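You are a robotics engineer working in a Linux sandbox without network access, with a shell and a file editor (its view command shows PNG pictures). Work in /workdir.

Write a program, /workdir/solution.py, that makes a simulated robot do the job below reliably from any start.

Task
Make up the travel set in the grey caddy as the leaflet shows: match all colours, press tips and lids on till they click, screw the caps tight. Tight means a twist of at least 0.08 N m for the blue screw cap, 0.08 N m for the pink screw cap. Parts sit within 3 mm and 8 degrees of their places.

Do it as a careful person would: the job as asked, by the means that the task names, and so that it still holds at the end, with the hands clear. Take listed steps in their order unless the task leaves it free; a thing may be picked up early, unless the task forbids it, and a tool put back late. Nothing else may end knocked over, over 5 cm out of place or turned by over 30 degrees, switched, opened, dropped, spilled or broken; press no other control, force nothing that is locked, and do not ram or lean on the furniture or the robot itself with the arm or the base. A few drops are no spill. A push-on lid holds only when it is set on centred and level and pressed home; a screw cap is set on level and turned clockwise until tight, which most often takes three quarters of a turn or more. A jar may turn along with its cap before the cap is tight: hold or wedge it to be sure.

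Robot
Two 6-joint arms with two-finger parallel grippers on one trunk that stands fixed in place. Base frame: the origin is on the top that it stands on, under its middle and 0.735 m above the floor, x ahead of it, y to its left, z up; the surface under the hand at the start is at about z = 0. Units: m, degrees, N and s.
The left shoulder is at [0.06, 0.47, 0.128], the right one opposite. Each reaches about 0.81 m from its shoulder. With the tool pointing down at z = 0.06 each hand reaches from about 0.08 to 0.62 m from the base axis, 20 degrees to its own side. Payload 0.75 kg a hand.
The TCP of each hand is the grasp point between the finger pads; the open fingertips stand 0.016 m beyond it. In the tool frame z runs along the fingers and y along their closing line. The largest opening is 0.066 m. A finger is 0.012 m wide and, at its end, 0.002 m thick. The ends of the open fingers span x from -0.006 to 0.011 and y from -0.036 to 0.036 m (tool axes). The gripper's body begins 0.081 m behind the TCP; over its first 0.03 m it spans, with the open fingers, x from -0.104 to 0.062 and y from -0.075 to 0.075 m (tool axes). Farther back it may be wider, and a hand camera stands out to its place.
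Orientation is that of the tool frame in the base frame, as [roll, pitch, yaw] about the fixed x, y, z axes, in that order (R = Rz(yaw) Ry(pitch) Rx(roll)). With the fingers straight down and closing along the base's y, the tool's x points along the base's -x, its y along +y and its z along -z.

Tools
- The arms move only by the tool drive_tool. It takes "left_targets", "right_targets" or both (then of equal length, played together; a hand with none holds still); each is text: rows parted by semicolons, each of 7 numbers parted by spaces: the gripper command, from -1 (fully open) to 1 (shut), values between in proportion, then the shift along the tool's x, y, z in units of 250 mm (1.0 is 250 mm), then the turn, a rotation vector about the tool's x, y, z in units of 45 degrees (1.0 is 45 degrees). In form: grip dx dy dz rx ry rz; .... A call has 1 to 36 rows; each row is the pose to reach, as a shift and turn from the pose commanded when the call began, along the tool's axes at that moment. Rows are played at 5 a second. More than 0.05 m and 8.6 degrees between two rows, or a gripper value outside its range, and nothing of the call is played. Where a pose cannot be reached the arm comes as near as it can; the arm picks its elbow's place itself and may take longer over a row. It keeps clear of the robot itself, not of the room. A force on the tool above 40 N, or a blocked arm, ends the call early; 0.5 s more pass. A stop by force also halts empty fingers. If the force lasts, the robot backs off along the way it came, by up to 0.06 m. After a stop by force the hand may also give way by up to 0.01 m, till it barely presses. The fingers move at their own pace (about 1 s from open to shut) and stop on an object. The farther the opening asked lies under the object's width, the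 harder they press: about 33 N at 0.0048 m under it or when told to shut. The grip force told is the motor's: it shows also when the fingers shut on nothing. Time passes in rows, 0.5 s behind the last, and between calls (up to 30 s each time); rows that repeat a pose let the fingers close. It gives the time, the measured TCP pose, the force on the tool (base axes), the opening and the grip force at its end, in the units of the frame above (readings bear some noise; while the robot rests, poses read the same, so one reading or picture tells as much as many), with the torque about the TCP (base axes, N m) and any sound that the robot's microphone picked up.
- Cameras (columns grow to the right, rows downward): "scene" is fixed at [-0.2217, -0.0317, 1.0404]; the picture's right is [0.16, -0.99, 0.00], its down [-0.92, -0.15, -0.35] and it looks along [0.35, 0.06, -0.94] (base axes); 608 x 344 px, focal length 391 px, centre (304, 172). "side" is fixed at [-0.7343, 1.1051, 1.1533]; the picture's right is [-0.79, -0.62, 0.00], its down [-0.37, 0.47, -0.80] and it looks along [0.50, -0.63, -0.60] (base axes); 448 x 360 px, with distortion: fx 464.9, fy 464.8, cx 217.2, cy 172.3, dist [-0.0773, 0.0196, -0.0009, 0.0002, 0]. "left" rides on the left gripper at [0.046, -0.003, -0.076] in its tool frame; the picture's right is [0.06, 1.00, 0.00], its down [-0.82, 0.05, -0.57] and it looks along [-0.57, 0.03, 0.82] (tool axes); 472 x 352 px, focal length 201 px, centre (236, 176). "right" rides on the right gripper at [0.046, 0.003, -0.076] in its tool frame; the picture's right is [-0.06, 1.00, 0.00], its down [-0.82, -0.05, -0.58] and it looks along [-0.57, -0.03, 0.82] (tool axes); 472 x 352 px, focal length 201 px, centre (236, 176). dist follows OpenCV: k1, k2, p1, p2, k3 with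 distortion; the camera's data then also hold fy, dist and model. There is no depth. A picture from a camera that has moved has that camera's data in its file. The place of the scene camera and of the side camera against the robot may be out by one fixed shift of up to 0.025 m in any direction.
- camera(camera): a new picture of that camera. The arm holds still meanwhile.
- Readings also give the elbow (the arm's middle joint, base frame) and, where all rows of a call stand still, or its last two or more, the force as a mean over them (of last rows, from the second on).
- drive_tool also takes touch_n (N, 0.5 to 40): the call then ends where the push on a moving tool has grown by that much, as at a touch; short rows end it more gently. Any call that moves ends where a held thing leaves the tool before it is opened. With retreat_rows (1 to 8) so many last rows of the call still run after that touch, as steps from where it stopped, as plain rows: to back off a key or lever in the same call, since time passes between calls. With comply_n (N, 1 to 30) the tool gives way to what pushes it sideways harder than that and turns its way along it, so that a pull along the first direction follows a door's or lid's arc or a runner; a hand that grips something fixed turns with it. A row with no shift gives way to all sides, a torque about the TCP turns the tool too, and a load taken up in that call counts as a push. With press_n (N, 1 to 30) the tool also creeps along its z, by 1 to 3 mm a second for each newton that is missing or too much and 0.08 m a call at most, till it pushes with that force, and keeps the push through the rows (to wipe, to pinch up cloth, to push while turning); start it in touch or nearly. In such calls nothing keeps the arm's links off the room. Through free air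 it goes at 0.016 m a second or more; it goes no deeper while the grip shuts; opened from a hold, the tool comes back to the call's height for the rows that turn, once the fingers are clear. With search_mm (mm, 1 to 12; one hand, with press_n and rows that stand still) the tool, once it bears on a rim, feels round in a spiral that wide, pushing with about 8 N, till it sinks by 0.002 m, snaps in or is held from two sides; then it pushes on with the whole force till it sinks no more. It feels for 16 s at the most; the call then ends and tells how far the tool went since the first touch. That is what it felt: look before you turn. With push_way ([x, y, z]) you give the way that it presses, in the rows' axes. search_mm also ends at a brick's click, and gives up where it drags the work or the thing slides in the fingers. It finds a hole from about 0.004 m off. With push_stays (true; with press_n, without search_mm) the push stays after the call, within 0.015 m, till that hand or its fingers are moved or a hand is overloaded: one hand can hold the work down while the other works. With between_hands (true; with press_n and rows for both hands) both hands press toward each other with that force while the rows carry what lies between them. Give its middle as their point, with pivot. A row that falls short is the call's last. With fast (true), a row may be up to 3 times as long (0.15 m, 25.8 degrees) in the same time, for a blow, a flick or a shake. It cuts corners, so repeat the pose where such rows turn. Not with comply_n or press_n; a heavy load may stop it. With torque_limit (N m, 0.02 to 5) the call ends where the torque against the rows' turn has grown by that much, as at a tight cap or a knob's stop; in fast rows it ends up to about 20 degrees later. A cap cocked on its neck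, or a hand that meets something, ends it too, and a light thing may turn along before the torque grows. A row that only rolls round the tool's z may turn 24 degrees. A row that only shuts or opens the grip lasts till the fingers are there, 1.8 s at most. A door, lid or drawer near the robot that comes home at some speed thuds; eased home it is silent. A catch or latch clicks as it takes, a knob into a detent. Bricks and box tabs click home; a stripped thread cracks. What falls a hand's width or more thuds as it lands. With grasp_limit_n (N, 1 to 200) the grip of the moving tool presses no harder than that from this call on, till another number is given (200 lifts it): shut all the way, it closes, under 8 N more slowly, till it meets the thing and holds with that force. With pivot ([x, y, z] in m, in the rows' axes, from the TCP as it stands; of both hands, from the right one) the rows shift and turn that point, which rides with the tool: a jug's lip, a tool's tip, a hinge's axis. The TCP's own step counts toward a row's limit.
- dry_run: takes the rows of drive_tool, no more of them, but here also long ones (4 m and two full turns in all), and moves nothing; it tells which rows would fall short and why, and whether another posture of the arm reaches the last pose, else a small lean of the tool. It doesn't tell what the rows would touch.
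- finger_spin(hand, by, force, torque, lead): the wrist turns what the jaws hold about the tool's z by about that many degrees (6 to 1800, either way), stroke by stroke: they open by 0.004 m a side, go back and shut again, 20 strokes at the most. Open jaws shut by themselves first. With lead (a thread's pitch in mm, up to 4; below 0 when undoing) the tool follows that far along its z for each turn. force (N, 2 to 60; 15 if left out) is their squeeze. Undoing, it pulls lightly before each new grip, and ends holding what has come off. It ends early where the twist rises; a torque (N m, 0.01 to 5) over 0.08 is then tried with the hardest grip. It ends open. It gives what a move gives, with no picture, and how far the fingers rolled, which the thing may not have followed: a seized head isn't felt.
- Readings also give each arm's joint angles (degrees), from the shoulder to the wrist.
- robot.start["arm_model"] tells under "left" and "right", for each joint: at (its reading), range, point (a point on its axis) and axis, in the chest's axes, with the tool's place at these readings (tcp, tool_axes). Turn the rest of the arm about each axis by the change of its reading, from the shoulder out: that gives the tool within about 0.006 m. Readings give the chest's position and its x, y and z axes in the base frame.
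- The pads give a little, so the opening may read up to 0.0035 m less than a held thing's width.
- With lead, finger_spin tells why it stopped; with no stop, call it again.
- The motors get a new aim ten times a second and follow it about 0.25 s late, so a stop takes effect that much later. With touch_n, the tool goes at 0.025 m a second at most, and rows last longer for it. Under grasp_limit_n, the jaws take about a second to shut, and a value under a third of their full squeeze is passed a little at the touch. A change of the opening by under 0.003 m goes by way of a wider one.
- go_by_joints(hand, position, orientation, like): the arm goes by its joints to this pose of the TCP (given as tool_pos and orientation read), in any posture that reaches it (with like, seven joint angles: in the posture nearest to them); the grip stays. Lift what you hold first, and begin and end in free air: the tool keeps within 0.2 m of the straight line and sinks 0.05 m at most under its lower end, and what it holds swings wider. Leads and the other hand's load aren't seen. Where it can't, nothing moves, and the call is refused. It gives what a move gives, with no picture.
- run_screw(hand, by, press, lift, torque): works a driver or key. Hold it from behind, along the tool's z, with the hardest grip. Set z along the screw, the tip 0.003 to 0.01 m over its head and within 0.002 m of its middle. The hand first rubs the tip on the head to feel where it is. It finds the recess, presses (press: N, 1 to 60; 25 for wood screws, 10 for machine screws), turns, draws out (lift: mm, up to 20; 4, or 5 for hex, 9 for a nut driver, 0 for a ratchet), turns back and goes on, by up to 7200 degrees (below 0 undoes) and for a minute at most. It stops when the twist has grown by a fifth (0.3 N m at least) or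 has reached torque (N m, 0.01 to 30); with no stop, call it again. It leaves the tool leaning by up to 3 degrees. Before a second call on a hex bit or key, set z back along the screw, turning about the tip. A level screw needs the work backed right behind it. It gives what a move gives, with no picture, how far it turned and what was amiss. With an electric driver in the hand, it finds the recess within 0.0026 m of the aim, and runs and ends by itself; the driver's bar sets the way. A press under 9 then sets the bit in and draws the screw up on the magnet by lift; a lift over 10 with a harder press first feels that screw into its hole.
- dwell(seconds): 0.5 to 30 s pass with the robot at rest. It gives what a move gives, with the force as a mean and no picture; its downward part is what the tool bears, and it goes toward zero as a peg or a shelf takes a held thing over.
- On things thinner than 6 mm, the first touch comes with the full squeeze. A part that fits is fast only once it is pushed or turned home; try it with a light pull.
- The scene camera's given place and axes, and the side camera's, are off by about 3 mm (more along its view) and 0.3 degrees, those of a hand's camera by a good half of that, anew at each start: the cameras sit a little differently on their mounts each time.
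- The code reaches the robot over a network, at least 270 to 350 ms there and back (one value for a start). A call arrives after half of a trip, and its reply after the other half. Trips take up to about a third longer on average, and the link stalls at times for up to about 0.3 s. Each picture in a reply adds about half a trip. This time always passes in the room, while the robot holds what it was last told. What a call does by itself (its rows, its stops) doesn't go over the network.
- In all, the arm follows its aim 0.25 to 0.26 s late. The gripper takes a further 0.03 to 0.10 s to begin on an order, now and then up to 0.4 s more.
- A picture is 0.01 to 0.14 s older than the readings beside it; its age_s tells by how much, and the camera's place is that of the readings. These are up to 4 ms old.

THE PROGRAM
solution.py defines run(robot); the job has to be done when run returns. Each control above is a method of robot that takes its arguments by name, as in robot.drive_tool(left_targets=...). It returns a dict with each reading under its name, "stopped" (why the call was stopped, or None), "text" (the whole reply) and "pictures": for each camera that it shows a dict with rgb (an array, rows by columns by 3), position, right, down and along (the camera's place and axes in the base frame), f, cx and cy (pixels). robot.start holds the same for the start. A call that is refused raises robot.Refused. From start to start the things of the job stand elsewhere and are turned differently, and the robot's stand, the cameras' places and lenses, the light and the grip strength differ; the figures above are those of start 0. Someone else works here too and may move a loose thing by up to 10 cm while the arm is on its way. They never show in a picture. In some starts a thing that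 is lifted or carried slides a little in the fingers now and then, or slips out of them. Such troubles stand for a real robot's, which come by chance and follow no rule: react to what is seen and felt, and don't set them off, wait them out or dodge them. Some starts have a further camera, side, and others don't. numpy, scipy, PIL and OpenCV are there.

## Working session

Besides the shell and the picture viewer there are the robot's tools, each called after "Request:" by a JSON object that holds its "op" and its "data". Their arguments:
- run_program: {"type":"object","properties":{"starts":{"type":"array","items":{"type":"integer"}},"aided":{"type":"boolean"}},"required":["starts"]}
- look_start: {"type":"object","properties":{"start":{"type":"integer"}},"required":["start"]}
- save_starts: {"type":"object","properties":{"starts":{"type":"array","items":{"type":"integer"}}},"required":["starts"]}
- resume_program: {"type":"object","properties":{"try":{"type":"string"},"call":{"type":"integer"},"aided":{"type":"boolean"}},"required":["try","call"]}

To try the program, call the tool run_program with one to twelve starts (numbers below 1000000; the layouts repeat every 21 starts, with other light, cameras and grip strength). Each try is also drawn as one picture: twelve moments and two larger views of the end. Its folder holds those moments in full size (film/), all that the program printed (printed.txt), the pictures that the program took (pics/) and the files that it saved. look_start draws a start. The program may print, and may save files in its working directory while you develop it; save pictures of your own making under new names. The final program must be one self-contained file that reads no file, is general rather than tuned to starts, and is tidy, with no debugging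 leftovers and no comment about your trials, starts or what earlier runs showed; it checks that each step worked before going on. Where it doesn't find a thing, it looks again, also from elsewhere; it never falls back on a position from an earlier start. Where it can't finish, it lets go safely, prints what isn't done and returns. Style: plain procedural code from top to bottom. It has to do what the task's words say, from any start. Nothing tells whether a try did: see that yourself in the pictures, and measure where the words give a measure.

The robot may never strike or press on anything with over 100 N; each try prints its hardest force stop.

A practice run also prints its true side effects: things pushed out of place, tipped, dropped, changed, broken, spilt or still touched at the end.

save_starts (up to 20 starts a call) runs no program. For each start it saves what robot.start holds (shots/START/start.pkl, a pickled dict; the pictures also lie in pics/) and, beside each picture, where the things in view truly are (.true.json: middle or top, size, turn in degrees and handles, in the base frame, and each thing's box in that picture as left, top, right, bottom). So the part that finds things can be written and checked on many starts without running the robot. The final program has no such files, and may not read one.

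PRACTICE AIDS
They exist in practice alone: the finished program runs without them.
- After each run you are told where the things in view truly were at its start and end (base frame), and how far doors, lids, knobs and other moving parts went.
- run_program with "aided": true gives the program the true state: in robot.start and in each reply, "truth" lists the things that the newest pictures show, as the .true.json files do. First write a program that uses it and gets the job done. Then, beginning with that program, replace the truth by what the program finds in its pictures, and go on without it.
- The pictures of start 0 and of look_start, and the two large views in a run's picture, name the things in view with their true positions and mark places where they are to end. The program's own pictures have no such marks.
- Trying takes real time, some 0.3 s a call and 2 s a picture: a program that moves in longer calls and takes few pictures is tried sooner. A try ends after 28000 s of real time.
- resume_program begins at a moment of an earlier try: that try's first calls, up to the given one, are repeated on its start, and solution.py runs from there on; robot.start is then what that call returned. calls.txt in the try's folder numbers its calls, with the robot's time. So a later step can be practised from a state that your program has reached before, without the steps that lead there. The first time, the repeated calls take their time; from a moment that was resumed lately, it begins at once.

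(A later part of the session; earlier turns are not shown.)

```bash
cd /workdir && cat src/4_see.py src/5_find.py
```

```text
# ---------------------------------------------------------------- seeing

# A finger's outline as its hand's camera sees it: x, y beyond the pad, z.
FINGER_OUTLINE = np.array([(-1.2, 0, 15.5), (7.2, 0, 15.5), (7.2, 2, 15.5), (25.5, 19, -36), (32, 90, -49), (-13, 90, -62),
                           (-13, 8, -64), (-24, 7.5, -56), (-25, 6.7, -51)]) * MM
# Hue (degrees), its tolerance, and the least and greatest saturation of each colour.
TINTS = {'blue': (213, 22, 0.3, 1.2), 'pink': (324, 32, 0.2, 1.2), 'green': (143, 34, 0.2, 1.2),
         'yellow': (53, 11, 0.52, 1.2), 'wood': (36, 16, 0.18, 0.62)}
RAY_STEPS = np.r_[1:10, np.geomspace(10.5, 260, 24)] * MM


def camera_pose(picture):
    u, _, v = np.linalg.svd(np.array([picture['right'], picture['down'], picture['along']], float).T)
    return pose(u @ v, picture['position'])


def camera_of(view):
    return tool_pose(view['hand'], view['q']) @ arms[view['hand']]['mount']


def pixels(view, local):
    return local[..., :2] / np.maximum(local[..., 2:], 1e-3) * view['focal'] + view['middle']


def sample(image, at, outside=0, method=cv2.INTER_LINEAR):
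    """The image's values at these pixels."""
    flat = np.clip(at, -99, 9999).reshape(-1, 2).astype(np.float32)
    padded = np.vstack([flat, np.zeros((-len(flat) % 512 + 512, 2), np.float32)]).reshape(-1, 512, 2)
    values = cv2.remap(image, padded, None, method, borderValue=(outside,) * 4)
    return values.reshape(-1, *image.shape[2:])[:len(flat)].reshape(at.shape[:-1] + image.shape[2:])


def prepare(view):
    """Works out all that follows from the picture and the present calibration."""
    arm = arms[view['hand']]
    view['camera'] = camera_of(view)
    view['tool'] = tool_pose(view['hand'], view['q'])
    view['rgb'] = np.minimum(view['raw'] * arm['balance'], 255).astype(np.float32)
    fingers = np.zeros(view['rgb'].shape[:2], np.uint8)
    for side in (1, -1):
        outline = (FINGER_OUTLINE + [0, view['width'] / 2, 0]) * [1, side, 1]
        cv2.fillPoly(fingers, [np.round(pixels(view, mapped(inverse(arm['mount']), outline))).astype(np.int32)], 1)
    rim = cv2.dilate(fingers, np.ones((19, 19), np.uint8)) * (view['raw'].max(2) < 70)
    view['fingers'] = cv2.dilate(np.maximum(cv2.erode(fingers, np.ones((3, 3), np.uint8)), rim), np.ones((3, 3), np.uint8))
    view['tones'] = {}
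    return view


def joints_in_picture(view):
    """The joint readings at the moment of the picture; the arm may have crept since its last reply."""
    arm = arms[view['hand']]
    if 'camera shift' not in arm:
        return view['q']
    return backward(view['hand'], inverse(arm['camera shift']) @ view['given'] @ inverse(arm['given mount']))


def look(hand):
    picture = session['robot'].camera(camera=hand)['pictures'][hand]
    arm = arms[hand]
    view = {'hand': hand, 'q': arm['q'], 'given': camera_pose(picture), 'width': arm['width'], 'raw': picture['rgb'],
            'focal': picture['f'], 'middle': np.array([picture['cx'], picture['cy']]) - 0.5}
    view['q'] = arm['q'] = joints_in_picture(view)
    if arm['part']:
        place[arm['part']] = tool_pose(hand) @ arm['hold']
    return prepare(view)


def learn_mount(hand, views):
    """A picture gives its camera's place as tool pose, mount and one fixed shift; this finds the last two."""
    views = [view for view in views if view['hand'] == hand]
    tools, cameras = forward(hand, np.array([view['q'] for view in views])), np.array([view['given'] for view in views])
    matrix = np.vstack([np.c_[tool[:3, :3], np.eye(3)] for tool in tools] + [np.c_[np.zeros((3, 3)), 0.1 * np.eye(3)]])
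    values = np.linalg.lstsq(matrix, np.r_[(cameras - tools)[:, :3, 3].ravel(), 0, 0, 0], rcond=None)[0]
    mount = pose(Rotation.from_matrix((inverse(tools) @ cameras)[:, :3, :3]).mean().as_matrix(), values[:3])
    arms[hand].update({'mount': mount, 'given mount': mount, 'camera shift': shift(*values[3:])})
    for view in views:
        view['q'] = joints_in_picture(view)


def tone(view, colour):
    """For each pixel: up to 1 where it has this colour, down to -1 where it has not."""
    if colour not in view['tones']:
        hue, saturation, value = cv2.split(cv2.cvtColor(cv2.GaussianBlur(view['rgb'], (0, 0), 0.6), cv2.COLOR_RGB2HSV))
        if colour in TINTS:
            middle, spread, least, most = TINTS[colour]
            terms = [(spread - abs((hue - middle + 180) % 360 - 180)) / 5, (saturation - least) / 0.06,
                     (most - saturation) / 0.06, (value - 35) / 15]
        else:
            grey = (view['fingers'] == 0) & (saturation < 0.15) & (value > 80)
            grey = (grey & (value > 0.75 * np.median(np.r_[value[grey], 190]))).astype(np.float32)
            small = [cv2.GaussianBlur(image[::4, ::4], (0, 0), 12) for image in (grey * value + 0.19, grey + 0.001)]
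            table = cv2.resize(small[0] / small[1], value.shape[::-1])
            terms = {'white': [np.maximum((value - 1.13 * table) / 12, np.minimum((value - 248) / 8, 0.3)), (0.2 - saturation) / 0.06],
                     'paper': [(value - 0.7 * table) / 15, (0.25 - saturation) / 0.06],
                     'dark': [(0.62 * table - value) / 15, (0.45 - saturation) / 0.1]}[colour]
        view['tones'][colour] = np.clip(np.min(terms, 0), -1, 1).astype(np.float32)
    return view['tones'][colour]


def behind_fingers(view, points, at):
    between = abs(mapped(inverse(view['tool']), points)[..., Y]) < view['width'] / 2 + 0.002
    covered = sample(view['fingers'], at, 2, cv2.INTER_NEAREST)
    return (covered == 2) | ((covered == 1) & ~between)


def hidden(view, points, things):
    """Whether one of the things stands between each point and the camera."""
    sight = view['camera'][:3, 3] - points
    steps = np.minimum(RAY_STEPS, length(sight)[:, None])
    return (distance(points[:, None] + unit(sight)[:, None] * steps[..., None], things, 0.0) < -0.4 * MM).any(1)


def edges_in_view(name, frame, view, things):
    """The edges of a thing that should show: points on it, pixels, outward normals, colour mixes and weights."""
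    edges = SHAPES[name]['edges']
    sight = mapped(inverse(frame), view['camera'][:3, 3]) - edges[:, :3]
    first, second = ((edges[:, k:k + 3] * sight).sum(1) > 0 for k in (6, 9))
    edges = edges[np.where(edges[:, 18] == 2, first | second, first != second)]
    outward = np.where(edges[:, 18:] == 2, edges[:, 12:15], unit(edges[:, 6:9] + edges[:, 9:12]))
    seen = inverse(view['camera']) @ frame
    at, ahead, out = (pixels(view, mapped(seen, edges[:, :3] + step)) for step in (0, edges[:, 3:6], outward * 1e-4))
    normals = unit((ahead - at)[:, ::-1] * [1, -1])
    normals *= np.where((normals * (out - at)).sum(1) < 0, -1, 1)[:, None]
    points = mapped(frame, edges[:, :3])
    keep = mapped(seen, edges[:, :3])[:, Z] > 0.02
    for step in (-2.5, 2.5):
        keep &= ~behind_fingers(view, points, at + step * normals)
    keep[keep] = ~hidden(view, points[keep], {**things, name: frame})
    return edges[keep, :3], at[keep], normals[keep], edges[keep, 15:18], np.minimum(length(ahead - at)[keep] / 2, 1.5)


def find_edges(view, at, normals, mixes, reach):
    """How far along its normal each edge truly lies, and how distinct it is there."""
    steps = np.arange(-reach - 1.5, reach + 1.6, 0.5)
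    line = at[:, None] + steps[:, None] * normals[:, None]
    along = normals[:, None, ::-1] * [0.7, -0.7]
    colours = sum(sample(view['rgb'], line + k * along, 0, cv2.INTER_CUBIC) for k in (-1, 0, 1)) / 3
    drops = (2 * (colours[:, 1:-3] - colours[:, 3:-1]) + colours[:, :-4] - colours[:, 4:]) / 4
    slope = np.where(mixes.any(1)[:, None], (drops * mixes[:, None]).sum(2), abs(drops.mean(2)))
    before, peak, after = slope[:, :-2], slope[:, 1:-1], slope[:, 2:]
    steps = steps[3:-3]
    merit = np.sqrt(np.clip(peak - 3, 0, 40)) * np.exp(-(steps / reach) ** 2) * (peak >= before) * (peak >= after)
    best = np.arange(len(at)), merit.argmax(1)
    fine = 0.25 * (before[best] - after[best]) / np.minimum(before[best] - 2 * peak[best] + after[best], -1e-6)
    return steps[best[1]] + np.clip(fine, -0.5, 0.5), np.clip(peak[best] / 14, 0, 1) * (merit[best] > 0)


def fit(name, expected, views, spread, pivot=None, start=None, reaches=(5, 3, 2, 1.5), things=None):
    """Fits a thing to the edges in the views.

    It may move from the expected pose by about spread: mm along and degrees about the axes of pivot. Gives the
    pose, the share of its edges that were found, their number, and what they tell about the move.
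    """
    pivot = pose(position=expected[:3, 3]) if pivot is None else pivot
    things = all_but(name) if things is None else things
    stiffness = np.diag(1 / (np.array(spread) * [MM, MM, MM, DEG, DEG, DEG]) ** 2)
    home_pose = inverse(pivot) @ expected
    move = pose() if start is None else inverse(pivot) @ start @ inverse(home_pose)
    for reach in reaches:
        found = []
        for view in views:
            points, at, normals, mixes, sizes = edges_in_view(name, pivot @ move @ home_pose, view, things)
            along, strength = find_edges(view, at, normals, mixes, reach)
            found.append((view, mapped(home_pose, points), at + along[:, None] * normals, normals, sizes, strength))
        for _ in range(3):
            information, pull, matched, total = np.zeros((6, 6)), np.zeros(6), 0.0, 1e-6
            for view, points, at, normals, sizes, strength in found:
                seen = inverse(view['camera']) @ pivot
                levers = rotated(move, points)
                local = mapped(seen, levers + move[:3, 3])
                misses = ((pixels(view, local) - at) * normals).sum(1)
                slopes = np.c_[normals, -(normals * local[:, :2]).sum(1) / local[:, 2]] * view['focal'] / local[:, 2:]
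                slopes = slopes @ seen[:3, :3]
                rows = np.c_[slopes, np.cross(levers, slopes)]
                weights = sizes * strength / (1 + (misses / (0.3 * reach)) ** 2) / 0.5 ** 2
                information += rows.T @ (rows * weights[:, None])
                pull += rows.T @ (weights * misses)
                matched += (sizes * (strength > 0.3) * (abs(misses) < 0.8)).sum()
                total += sizes.sum()
            move = nudged(move, -np.linalg.solve(information + stiffness, pull + stiffness @ offset(move, pose())))
    return {'pose': pivot @ move @ home_pose, 'share': matched / total, 'count': matched, 'information': information,
            'move': offset(move, pose()) / [MM, MM, MM, DEG, DEG, DEG]}


# ---------------------------------------------------------------- finding things

def blobs(view, colour, least=4):
    """Middle (pixels) and area of each patch of this colour."""
    mask = ((tone(view, colour) > 0) & (view['fingers'] == 0)).astype(np.uint8)
    _, _, stats, middles = cv2.connectedComponentsWithStats(mask)
    keep = stats[1:, cv2.CC_STAT_AREA] >= least
    return middles[1:][keep], stats[1:, cv2.CC_STAT_AREA][keep]


def on_level(view, at, height):
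    """Where the rays through these pixels meet a level plane."""
    rays = rotated(view['camera'], np.c_[(at - view['middle']) / view['focal'], np.ones(len(at))])
    eye = view['camera'][:3, 3]
    return eye + rays * ((height - eye[Z]) / np.minimum(rays[:, Z], -1e-3))[..., None]


def on_table(points):
    return (points[..., X] > -0.13) & (points[..., X] < 0.52) & (abs(points[..., Y]) < 0.56)


def caddy_in(view, guesses=()):
    """The caddy's pose as this one view has it, found by pairs of its coloured dots; None if it doesn't show."""
    eye, dots, guesses = view['camera'][:3, 3], [], list(guesses)
    for colour in ('blue', 'pink', 'green'):
        at, areas = blobs(view, colour, 3)
        points = on_level(view, at, CADDY_TOP * MM)
        usual = np.pi * (DOTS[colour][2] * MM * view['focal'] / mapped(inverse(view['camera']), points)[:, Z]) ** 2
        keep = on_table(points) & (areas < 2.5 * usual) & (areas > 0.15 * usual)
        dots += [(np.r_[DOTS[colour][:2], CADDY_TOP] * MM, point) for point in points[keep]]
    for k, (own_a, a) in enumerate(dots):
        for own_b, b in dots[:k]:
            scale = length(own_b - own_a) / length(b - a)
            if 0.82 < scale < 1.22:
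                yaw = np.arctan2(*(b - a)[1::-1]) - np.arctan2(*(own_b - own_a)[1::-1])
                guesses.append(shift(*(eye + scale * (a - eye))) @ turn(Z, yaw) @ shift(*-own_a))
    quick = [fit('caddy', guess, [view], (8, 8, 8, 4, 4, 4), reaches=(6, 4), things={}) for guess in guesses]
    best = None
    for trial in sorted(quick, key=lambda trial: -trial['count'])[:3]:
        trial = fit('caddy', trial['pose'], [view], (20, 20, 20, 8, 8, 8), reaches=(5, 3, 3, 2, 1.5), things={})
        if trial['share'] > 0.6 and trial['count'] > (best['count'] if best else 70):
            best = trial
    return best


def calibrate(sightings):
    """Fits both arms' joint errors and camera mounts to sightings of the caddy; gives the caddy's pose."""
    spread = np.r_[[3 * DEG] * 6, [2 * MM] * 3, [0.2 * DEG] * 3, 0.025 * DEG, 0.02 * DEG, 0.12 * DEG, 4 * MM, 4 * MM, 1.5 * MM]
    guess = upright(shift(z=-sightings[0]['pose'][Z, 3]) @ sightings[0]['pose'])

    def adopt(values):
        for hand, own in zip(HANDS, values[:36].reshape(2, 18) * spread):
            arms[hand].update(error=own[:6], mount=arms[hand]['given mount'] @ nudged(pose(), own[6:12]),
                              flex=FLEX + [0, own[12], own[13], own[14], own[14], 0], base=shift(*own[15:]))
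        return nudged(guess, [values[36] * 0.05, values[37] * 0.05, 0, 0, 0, values[38] * 0.2])

    def misses(values):
        caddy, result = adopt(values), [values]
        for hand in HANDS:
            own = [s for s in sightings if s['view']['hand'] == hand]
            if own:
                cameras = tool_pose(hand, np.array([s['view']['q'] for s in own])) @ arms[hand]['mount']
                result += [s['scale'] @ offset(camera @ s['seen'], caddy) for s, camera in zip(own, cameras)]
        return np.concatenate(result)

    for sighting in sightings:
        play_of_joints = jacobian(sighting['view']['hand'], sighting['view']['q'], guess[:3, 3]) * 0.04 * DEG
        doubt = np.linalg.inv(sighting['information'] + np.eye(6)) + play_of_joints @ play_of_joints.T
        sighting['scale'] = np.linalg.cholesky(np.linalg.inv(doubt)).T
    values = least_squares(misses, np.zeros(39), max_nfev=8).x
    values = least_squares(misses, values, loss='soft_l1', max_nfev=10).x
    for sighting, miss in zip(sorted(sightings, key=lambda s: s['view']['hand']), misses(values)[39:].reshape(-1, 6)):
        sighting['miss'] = length(miss)
    return adopt(values)


def balance_colours(views):
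    for hand in HANDS:
        colours = np.vstack([view['raw'][::4, ::4][view['fingers'][::4, ::4] == 0] for view in views if view['hand'] == hand])
        plain = colours[(colours.min(1) > 100) & (colours.max(1) < 245) & (colours.min(1) > 0.72 * colours.max(1))]
        cast = np.median(plain / plain.mean(1, keepdims=True), 0)
        arms[hand]['balance'] = cast.max() / cast


def sight_caddy(views, guesses=()):
    sightings = []
    for view in views:
        found = caddy_in(prepare(view), guesses)
        if found:
            sightings.append({**found, 'view': view, 'seen': inverse(view['camera']) @ found['pose']})
    return sightings
```

```bash
cd /workdir && cat src/6_plan.py src/7_handle.py src/9_run.py dev/rec.py dev/aid.py dev/x1.py dev/last.py dev/off.py
```

```text
# ---------------------------------------------------------------- planning grasps

FINGERTIP, PAD_MIDDLE = 16 * MM, 2.5 * MM
# Per kind of part: its width between the pads, the step of its symmetry about its axis (0: round, 360: none), the step
# of the closing lines about that axis, and where it may be pinched (x, z, and how far behind the fingertips).
GRIPS = {'bottle': (26, 90, 90, ((0, 40, 7), (0, 36, 4))),
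         'tip': (11, 0, 0, ((0, 14, 4), (0, 15.5, 2))),
         'cap': (23, 0, 0, ((0, 21, 8), (0, 19, 4))),
         'lid': (29, 0, 0, ((0, 6.5, 4),)),
         'case': (24, 360, 15, ((18, 13, 3), (-18, 13, 3))),
         'mirror': (4, 360, 180, ((0, 48, 7),)),
         'applicator': (12, 0, 0, ((0, 38, 6),))}
SLANTS = np.array([0, 12, -12, 24, -24, 36, -36, 48, -48, 60, -60, 72, -72, 84, -84]) * DEG


def kind(name):
    return name.split()[-1]


def raised(frame, height):
    return shift(z=height) @ frame


def hold_of(pinch, slant, spin):
    """A part's pose in the tool frame."""
    x, z, inset = np.array(pinch) * MM
    return shift(PAD_MIDDLE, 0, FINGERTIP - inset) @ turn(Y, np.pi + slant) @ turn(Z, -spin) @ shift(-x, 0, -z)


def comfort(hand, tools, opening, things, load=None):
    """Joint readings for each series of tool poses, and a cost that grows near limits and obstacles (inf: impossible)."""
    q = joints_for(hand, tools)
    spare = np.minimum(q - JOINT_RANGE[0], JOINT_RANGE[1] - q) / DEG
    cost = (np.clip(1 - spare / [12, 12, 28, 20, 25, 15], 0, 1) ** 2).sum(-1).max(-1) * 3
    cost[~(spare > [4, 4, 6, 4, 4, 4]).all((-1, -2))] = np.inf
    cost[~(abs(np.diff(q, axis=-2)) < 35 * DEG).all((-1, -2))] = np.inf
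    good = np.isfinite(cost)
    if good.any():
        flat = q[good].reshape(-1, 6)
        body = {name: frame for name, frame in things.items() if name in FURNITURE and name != 'table' or name == 'leaflet'}
        floor = {name: frame for name, frame in things.items() if name in ('table', 'left board', 'right board', 'caddy')}
        rest = {name: frame for name, frame in things.items() if name not in body and name not in floor}
        for group, least, ample in ((body, 4, 16), (floor, 0.5, 3), (rest, 1, 7)):
            gaps = clearance(hand, flat, opening, group, load, ample * MM, group is body).reshape(good.sum(), -1).min(1) / MM
            cost[good] += np.where(gaps < least, np.inf, 3 * ((ample - gaps) / (ample - least)) ** 2)
    return q, cost


def cheapest(hand, tools, openings, things):
    """Cost of each series of tool poses with the best of the openings (each with its own cost), and that opening."""
    costs = np.array([comfort(hand, tools, opening, things)[1] + extra for opening, extra in openings])
    return costs.min(0), np.array(openings)[costs.argmin(0), 0]


def plans_for(name, goal, depth, hands=HANDS):
    """Ways to pick the part up and set it down at the goal, coming from depth above it; the best first."""
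    width, symmetry, spin_step, pinches = GRIPS[kind(name)]
    width, frame, things = width * MM, place[name], all_but(name)
    spins = np.arange(0, 360, spin_step or 15) * DEG
    turns = np.arange(0, 360, symmetry or 15) * DEG
    finger = FINGER_BALLS + [0, width / 2, 0, 0]
    balls = np.vstack([finger, finger * [1, -1, 1, 1], HAND_BALLS])
    plans = []
    for pinch in pinches:
        holds = hold_of(pinch, SLANTS[:, None], spins)
        fits = (depth_outside(name, holds, balls[:, :3]) - balls[:, 3]).min(-1) > -0.6 * MM
        picks = frame @ inverse(holds)
        fits &= (picks[..., Z, Z] < -0.45) & (abs(picks[..., Z, Y]) < 0.4)
        slants, spun = np.nonzero(fits)
        if not len(slants):
            continue
        picks, holds = picks[fits], holds[fits]
        downs = goal @ turn(Z, turns) @ inverse(holds)[:, None]
        keys = slants if symmetry < 360 else np.arange(len(slants))
        _, firsts, which = np.unique(keys, return_index=True, return_inverse=True)
        for hand in hands:
            series = np.stack([picks @ shift(z=-0.045), picks @ shift(z=-0.02), picks, raised(picks, 0.025)], 1)
            pick_costs, openings = cheapest(hand, series, ((width + 0.018, 0), (width + 0.011, 0.6), (width + 0.006, 1.8)), things)
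            pick_costs += (lean(picks @ turn(X, np.pi)) / (40 * DEG)) ** 2 + (picks[:, Z, Y] / 0.2) ** 2
            if not np.isfinite(pick_costs).any():
                continue
            series = np.stack([raised(downs[firsts], height) for height in (0, depth / 2 + 0.01, depth + 0.025)], 2)
            down_costs, releases = cheapest(hand, series.reshape(-1, 3, 4, 4), ((width + 0.01, 0), (width + 0.005, 0.5)), things)
            down_costs, releases = down_costs.reshape(len(firsts), -1), releases.reshape(len(firsts), -1)
            for k in np.flatnonzero(np.isfinite(pick_costs)):
                best = down_costs[which[k]].argmin()
                cost = pick_costs[k] + down_costs[which[k], best] + (SLANTS[slants[k]] / (35 * DEG)) ** 2
                if np.isfinite(cost):
                    plans.append({'cost': cost, 'hand': hand, 'pinch': pinch, 'slant': SLANTS[slants[k]], 'spin': spins[spun[k]],
                                  'opening': openings[k], 'release': releases[which[k], best],
                                  'turn': turns[best] + spins[spun[firsts[which[k]]]] - spins[spun[k]]})
    return sorted(plans, key=lambda plan: plan['cost'])


# ---------------------------------------------------------------- handling parts

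def centre_of(name, frame):
    return pose(position=mapped(frame, SHAPES[name]['centre']))


def grasp_pose(name, plan):
    return place[name] @ inverse(hold_of(plan['pinch'], plan['slant'], plan['spin']))


def refit_loose(name, views):
    found = fit(name, place[name], views, (3, 3, 1, 2, 2, 5), centre_of(name, place[name]), reaches=(10, 7, 5, 3, 2, 1.5))
    dbg('  loose', name, found['share'], found['count'], found['move'])
    return found


def refit_held(hand, view, spread=(1.5, 0.3, 1, 0.5, 3, 1)):
    arm = arms[hand]
    name = arm['part']
    found = fit(name, view['tool'] @ arm['hold'], [view], spread, view['tool'] @ shift(PAD_MIDDLE, 0, 0.011), reaches=(6, 4, 3, 2, 1.5))
    dbg('  held', name, found['share'], found['count'], found['move'])
    return found


def pick(name, plan):
    hand = plan['hand']
    arm = arms[hand]
    travel(hand, joints_for(hand, grasp_pose(name, plan) @ shift(z=-0.045)), plan['opening'])
    views = []
    for back in (0.018, 0):
        views.append(look(hand))
        place[name] = refit_loose(name, views)['pose']
        glide(hand, grasp_pose(name, plan) @ shift(z=-back))
    trim(hand, grasp_pose(name, plan), [PAD_MIDDLE, 0, 0.012], 0.5 * MM)
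    views.append(look(hand))
    place[name] = refit_loose(name, views)['pose']
    stay(hand, 1, 0.0)
    dbg('  gripped', arm['width'] / MM)
    hold = inverse(views[-1]['tool']) @ place[name]
    pinch = mapped(hold, np.array([plan['pinch'][0], 0, plan['pinch'][1]]) * MM)
    dbg('  pinch at', pinch / MM)
    arm.update(part=name, hold=shift(y=-pinch[Y]) @ hold)
    glide(hand, raised(tool_pose(hand), 0.03))
    arm['hold'] = inverse(tool_pose(hand)) @ refit_held(hand, look(hand))['pose']


def refit_caddy(view):
    found = fit('caddy', place['caddy'], [view], (3, 3, 2, 0.7, 0.7, 2), reaches=(8, 5, 3, 2, 1.5))
    dbg('  caddy', found['share'], found['count'], found['move'])
    move = found['pose'] @ inverse(place['caddy'])
    for name in ('caddy', *session['seated']):
        place[name] = move @ place[name]


# ---------------------------------------------------------------- the job

# Tool poses of the right hand (x, y, z, yaw, pitch, roll) that show the table, and the caddy from all sides.
SURVEY = ((0.11, -0.17, 0.18, -30, 10, -20), (0.15, 0, 0.16, -30, -20, -10), (0.11, -0.11, 0.16, 75, -20, -20),
          (0.14, -0.22, 0.16, 75, 20, 30), (0.15, -0.06, 0.15, 180, -10, 0), (0.21, -0.08, 0.17, 165, -30, -30),
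          (0.26, -0.26, 0.24, 165, 30, 20))


def begin(robot):
    session.clear()
    session.update(robot=robot, views=[])
    place.clear()
    place.update(FURNITURE, leaflet=shift(0.355, 0, 0) @ turn(Z, -90 * DEG) @ LEAFLET_PANEL)
    for hand in HANDS:
        arms[hand] = {'sure': False, 'bias': np.zeros(6), 'error': np.zeros(6), 'flex': np.zeros(6), 'base': pose(), 'balance': np.ones(3, np.float32),
                      'opening': OPEN, 'part': None}
        picture = robot.start['pictures'].get(hand) or robot.camera(camera=hand)['pictures'][hand]
        arms[hand]['mount'] = arms[hand]['given mount'] = inverse(read_pose(robot.start, hand)) @ camera_pose(picture)
    note(robot.start)


def survey_pictures():
    views = []
    for hand in sorted(HANDS, key=lambda hand: -abs(tool_pose(hand)[Y, 3])):
        travel(hand, home(hand), OPEN)
    for hand in HANDS:
        for spot in SURVEY:
            mirrored = np.multiply(spot, (1, -1, 1, -1, 1, -1) if hand == 'left' else 1)
            travel(hand, joints_for(hand, pointing_down(*mirrored)))
            stay(hand, 1)
            views.append(look(hand))
        travel(hand, home(hand))
    return views


def run(robot):
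    begin(robot)
    survey_pictures()


# ======== development only
import pickle as _pickle, time as _time, traceback as _tb
_out = []
def dbg(*a):
    s = ' '.join(np.array2string(x, precision=2, suppress_small=True, max_line_width=200) if isinstance(x, np.ndarray) else ('%.2f' % x if isinstance(x, float) else str(x)) for x in a)
    if _out:
        print('[%d %.0f]' % (len(_out[1]) - 1, _out[2][0]), s, file=_out[0], flush=True)
    else:
        print(s)
def _slim(r):
    r = dict(r)
    if r.get('pictures'):
        r['pictures'] = {k: {a: b for a, b in p.items() if a != 'rgb'} for k, p in r['pictures'].items()}
    return r
class _Rec:
    def __init__(s, robot):
        s.r = robot; s.start = robot.start; s.Refused = robot.Refused
    def __getattr__(s, name):
        def call(**k):
            try:
                r = getattr(s.r, name)(**k)
            except s.r.Refused as e:
                dbg('REFUSED', name, str(e)[:300]); _out[3].append((len(_out[1]), name, str(e))); raise
            _out[1].append((name, k, _slim(r)))
            _out[2][0] = r.get('t', _out[2][0])
            extra = [l for l in r['text'].split('\n') if l and not l.startswith(('left_', 'right_', 'chest', 't:', 'right joints', 'left joints'))]
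            if name != 'camera' and (extra or r['stopped']) and not (name == 'dry_run' and 'short' not in r['text']):
                dbg('   >', name, ' | '.join(extra)[:400])
            return r
        return call
_job = run
def run(robot):
    _out[:] = [open('dbg.txt', 'w'), [('start', {}, dict(robot.start))], [0.0], []]
    t0, c0 = _time.time(), _time.process_time()
    try:
        (globals().get('experiment') or _job)(_Rec(robot))
    except Exception:
        dbg(_tb.format_exc()); print(_tb.format_exc()[-600:])
    dbg('real %.0f cpu %.0f' % (_time.time() - t0, _time.process_time() - c0))
    _pickle.dump((_out[1], _out[3]), open('log.pkl', 'wb'))

NAMES={'travel caddy':'caddy','flat lens case':'case','pocket mirror':'mirror','lens applicator':'applicator','travel set leaflet':'leaflet','first travel set parts board':'left board','second travel set parts board':'right board'}
def short(n): return NAMES.get(n) or n.split()[0]+' '+n.split()[-1]
def all_truth():
    d={}
    for e in _out[1]:
        for t in e[2].get('truth') or []: d[short(t['name'])]=t
    return d
def calibrate_all(views):
    for h in HANDS: learn_mount(h,views)
    balance_colours(views);sg=sight_caddy(views);c=calibrate(sg);sg=sight_caddy(views,[c]);place['caddy']=calibrate(sg)
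    dbg('misses',np.array([x['miss'] for x in sg]))
    for v in views: prepare(v)
def aided_start(robot):
    begin(robot);session['seated']=[]
    views=survey_pictures();calibrate_all(views)
    tr=all_truth();d=place['caddy'][:2,3]-tr['caddy']['centre'][:2]
    for n,t in tr.items():
        if n=='caddy':continue
        T=shift(*(d+t['centre'][:2]),max(0,t['foot_top_z'][0]))@turn(Z,t['yaw']*DEG)
        place[n]=T@LEAFLET_PANEL if n=='leaflet' else T
def checkpoint(tag):
    dbg('CHECKPOINT',tag,'call',len(_out[1])-1)
    _pickle.dump((arms,place,{k:v for k,v in session.items() if k not in('robot','views')}),open('ck_%s.pkl'%tag.replace(' ','_'),'wb'))
def restore(robot,run,tag):
    a,p,s=_pickle.load(open('/workdir/runs/%s/ck_%s.pkl'%(run,tag.replace(' ','_')),'rb'))
    arms.update(a);place.clear();place.update(p);session.update(s,robot=robot,views=[])
def force(r,hand): return np.array(r.get(hand+'_mean force') or r[hand+'_ft_force'])

def try_insert(name,plan,seat,entry,host=None,steps=(3,),deep=0.03):
    "seat: pose on the caddy at which it first enters; goes deep below that"
    hand=plan['hand'];arm=arms[hand]
    def goal(h): return raised(place['caddy']@seat@turn(Z,plan['turn']),h)@inverse(arm['hold'])
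    def rel():
        T=inverse(place['caddy']@seat@turn(Z,plan['turn']))@place[name];return offset(T,pose())/[MM,MM,MM,DEG,DEG,DEG]
    travel(hand,joints_for(hand,goal(0.025)))
    for h in (0.01,0.002):
        v=look(hand);refit_caddy(v);arm['hold']=inverse(v['tool'])@refit_held(hand,v)['pose']
        trim(hand,goal(h),arm['hold'][:3,3],0.2*MM if h<0.005 else 1*MM)
    v=look(hand);refit_caddy(v);arm['hold']=inverse(v['tool'])@refit_held(hand,v)['pose']
    trim(hand,goal(0.002),arm['hold'][:3,3],0.2*MM)
    checkpoint('over '+name);dbg('  rel',rel())
    at=place[name][:3,3]
    r=follow(hand,arm['q']+fine_step(hand,at,np.r_[goal(-0.004)[:3,3]-tool_pose(hand)[:3,3],0,0,0])[None]*np.array([[1/3],[2/3],[1]]),free=False)
    dbg('  after step rel',rel(),force(r,hand))
    if rel()[2]>-2.5: look(hand);return False
    h=-0.004
    while h>-deep:
        h-=0.004;z=rel()[2]
        r=glide(hand,goal(h),0.02,free=False);dbg('  down',h/MM,rel(),force(r,hand))
        if rel()[2]>h/MM+2.5: break
    v=look(hand);refit_caddy(v);refit_held(hand,v)
    return True
def let_go(hand,plan):
    arm=arms[hand];name=arm['part']
    follow(hand,arm['q'][None],free=False)
    stay(hand,1,plan['release']);arm['part']=None;session['seated'].append(name)
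    glide(hand,raised(tool_pose(hand),0.04));v=look(hand);refit_caddy(v);place[name]=refit_loose(name,[v])['pose']
    dbg('  seated',name,offset(inverse(place['caddy'])@place[name],pose())/[MM,MM,MM,DEG,DEG,DEG],all_truth()[name]['foot_top_z'])
def experiment(robot):
    aided_start(robot);checkpoint('survey')
    for name in('blue bottle','pink bottle'):
        seat=shift(*np.r_[POCKETS[name],28]*MM)
        plan=plans_for(name,place['caddy']@seat@shift(z=-0.022),0.022)[0];dbg(name,plan)
        pick(name,plan)
        if not try_insert(name,plan,seat,0): return
        let_go(plan['hand'],plan);checkpoint(name)
import sys,glob,cv2,numpy as np
# last.py run n [cols] [x0 y0 x1 y1 scale]: the last n pictures of a run
f=sorted(glob.glob('runs/%s/pics/*.png'%sys.argv[1]));n=sys.argv[2]
f=f[-int(n):] if ',' not in n else [g for k in n.split(',') if k for g in f if int(g.split('/')[-1].split('_')[0])==int(k)]
cols=int(sys.argv[3]) if len(sys.argv)>3 else 3
b=[int(a) for a in sys.argv[4:8]] or [0,0,472,352];sc=float(sys.argv[8]) if len(sys.argv)>8 else 1
ims=[cv2.resize(cv2.resize(cv2.imread(g),(472,352))[b[1]:b[3],b[0]:b[2]],None,fx=sc,fy=sc,interpolation=cv2.INTER_CUBIC) for g in f]
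for i,g in zip(ims,f): cv2.putText(i,g.split('/')[-1][:-4],(2,12),0,0.45,(0,0,255))
while len(ims)%cols: ims.append(ims[0]*0)
cv2.imwrite('v/a.png',np.vstack([np.hstack(ims[i:i+cols]) for i in range(0,len(ims),cols)]))
import pickle,glob,sys,time,cv2,numpy as np
np.set_printoptions(precision=2,suppress=True,linewidth=190)
def load(run):
    run=run if run.startswith('runs') else 'runs/'+run
    log,ref=pickle.load(open(run+'/log.pkl','rb'))
    files=sorted(f for f in glob.glob(run+'/pics/*.png') if not f.split('/')[-1].startswith('000'))
    k=0
    for name,kw,r in log[1:]:
        if name=='camera':
            r['pictures'][kw['camera']]['rgb']=cv2.imread(files[k])[...,::-1].copy();r['file']=files[k];k+=1
    return log
NAMES={'travel caddy':'caddy','flat lens case':'case','pocket mirror':'mirror','lens applicator':'applicator','travel set leaflet':'leaflet','first travel set parts board':'left board','second travel set parts board':'right board'}
def short(n): return NAMES.get(n) or n.split()[0]+' '+n.split()[-1]
def truths(log,upto=None):
    d={}
    for e in log[:upto]:
        for t in e[2].get('truth') or []: d[short(t['name'])]=t
    return d
class Start:
    def __init__(s,log): s.start=log[0][2]
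def views_of(S,log,upto=None):
    "S = the solution module"
    S.begin(Start(log));V=[]
    for i,(name,kw,r) in enumerate(log[:upto]):
        if name=='camera':
            class R: camera=staticmethod(lambda camera:r)
            S.session['robot']=R;v=S.look(kw['camera']);v['call']=i;V.append(v)
        elif name not in('start','dry_run'): S.note(r)
    return V
import os
def calibrated(S,run,upto=None,n=14):
    "views with the calibration of the first n pictures (cached)"
    log=load(run);V=views_of(S,log,upto);f='v/cal_%s.pkl'%run.replace('runs/','')
    for h in S.HANDS: S.learn_mount(h,V[:n])
    for v in V[n:]: v['q']=S.joints_in_picture(v)
    if not os.path.exists(f):
        S.balance_colours(V[:n]);sg=S.sight_caddy(V[:n]);c=S.calibrate(sg);sg=S.sight_caddy(V[:n],[c]);c=S.calibrate(sg);print(run,'miss',np.array([x['miss'] for x in sg]))
        pickle.dump((c,{h:{k:S.arms[h][k] for k in('error','flex','base','mount','balance')} for h in S.HANDS}),open(f,'wb'))
    c,a=pickle.load(open(f,'rb'))
    for h in a: S.arms[h].update(a[h])
    S.place['caddy']=c
    return log,[S.prepare(v) for v in V]
def true_frame(S,t,tr):
    "truth pose (upright) in the calibrated frame, through the caddy"
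    c=tr['caddy'];W=S.place['caddy']@S.inverse(S.shift(*c['centre'][:2],0)@S.turn(2,c['yaw']*S.DEG))
    W=S.shift(*(S.place['caddy'][:2,3]-c['centre'][:2]),0)
    return W@S.shift(*t['centre'][:2],t['foot_top_z'][0])@S.turn(2,t['yaw']*S.DEG)
def overlay(S,v,names,scale=3,box=None,things=None,frames=None):
    im=cv2.resize(v['raw'][...,::-1],None,fx=scale,fy=scale,interpolation=cv2.INTER_CUBIC)
    for n in names:
        T=(frames or {}).get(n,S.place.get(n))
        if T is None: continue
        p,at,nn,mx,sz=S.edges_in_view(n,T,v,S.all_but(n) if things is None else things)
        for a in at: cv2.circle(im,(int((a[0]+0.5)*scale),int((a[1]+0.5)*scale)),1,(0,0,255),-1)
    return im
def patch_of(S,v,n,T,size=240,r=None,things=None,draw=True):
    loc=S.mapped(S.inverse(v['camera'])@T,S.SHAPES[n]['centre']);u=S.pixels(v,loc)
    r=r or int(min(150,max(12,1.25*S.length(S.SHAPES[n]['half'])*201/S.length(loc))));sc=size/(2*r)
    M=np.array([[sc,0,size/2-sc*u[0]],[0,sc,size/2-sc*u[1]]]);im=cv2.warpAffine(np.ascontiguousarray(v['raw'][...,::-1]),M,(size,size),flags=cv2.INTER_CUBIC)
    if draw:
        for a in S.edges_in_view(n,T,v,S.all_but(n) if things is None else things)[1]: cv2.circle(im,tuple((M@[*a,1]*8).astype(int).tolist()),7,(0,0,255),-1,cv2.LINE_AA,3)
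    return im
def sheet(ims,cols,out='v/a.png'):
    ims=list(ims)
    while len(ims)%cols: ims.append(ims[0]*0)
    cv2.imwrite(out,np.vstack([np.hstack(ims[i:i+cols]) for i in range(0,len(ims),cols)]))
def closeups(S,runs,kind,near=0.17):
    "yields run, name, views near the part (while it stood where it first stood), truth frame, truth"
    for run in runs:
        log,V=calibrated(S,run);tr=truths(log,V[13]['call']+1)
        for n,t in tr.items():
            if not n.endswith(kind): continue
            T=true_frame(S,t,tr);c=S.mapped(T,S.SHAPES[n]['centre']);vs=[]
            for v in V:
                now=truths(log,v['call']+1).get(n)
                if not now or np.abs(np.subtract(now['centre'],t['centre'])).max()>0.0015: continue
                loc=S.mapped(S.inverse(v['camera']),c);u=S.pixels(v,loc)
                if 0.03<loc[2] and S.length(loc)<near and 20<u[0]<450 and 10<u[1]<330 and not S.behind_fingers(v,c,u): vs.append(v)
            yield run,n,vs,T,t
```

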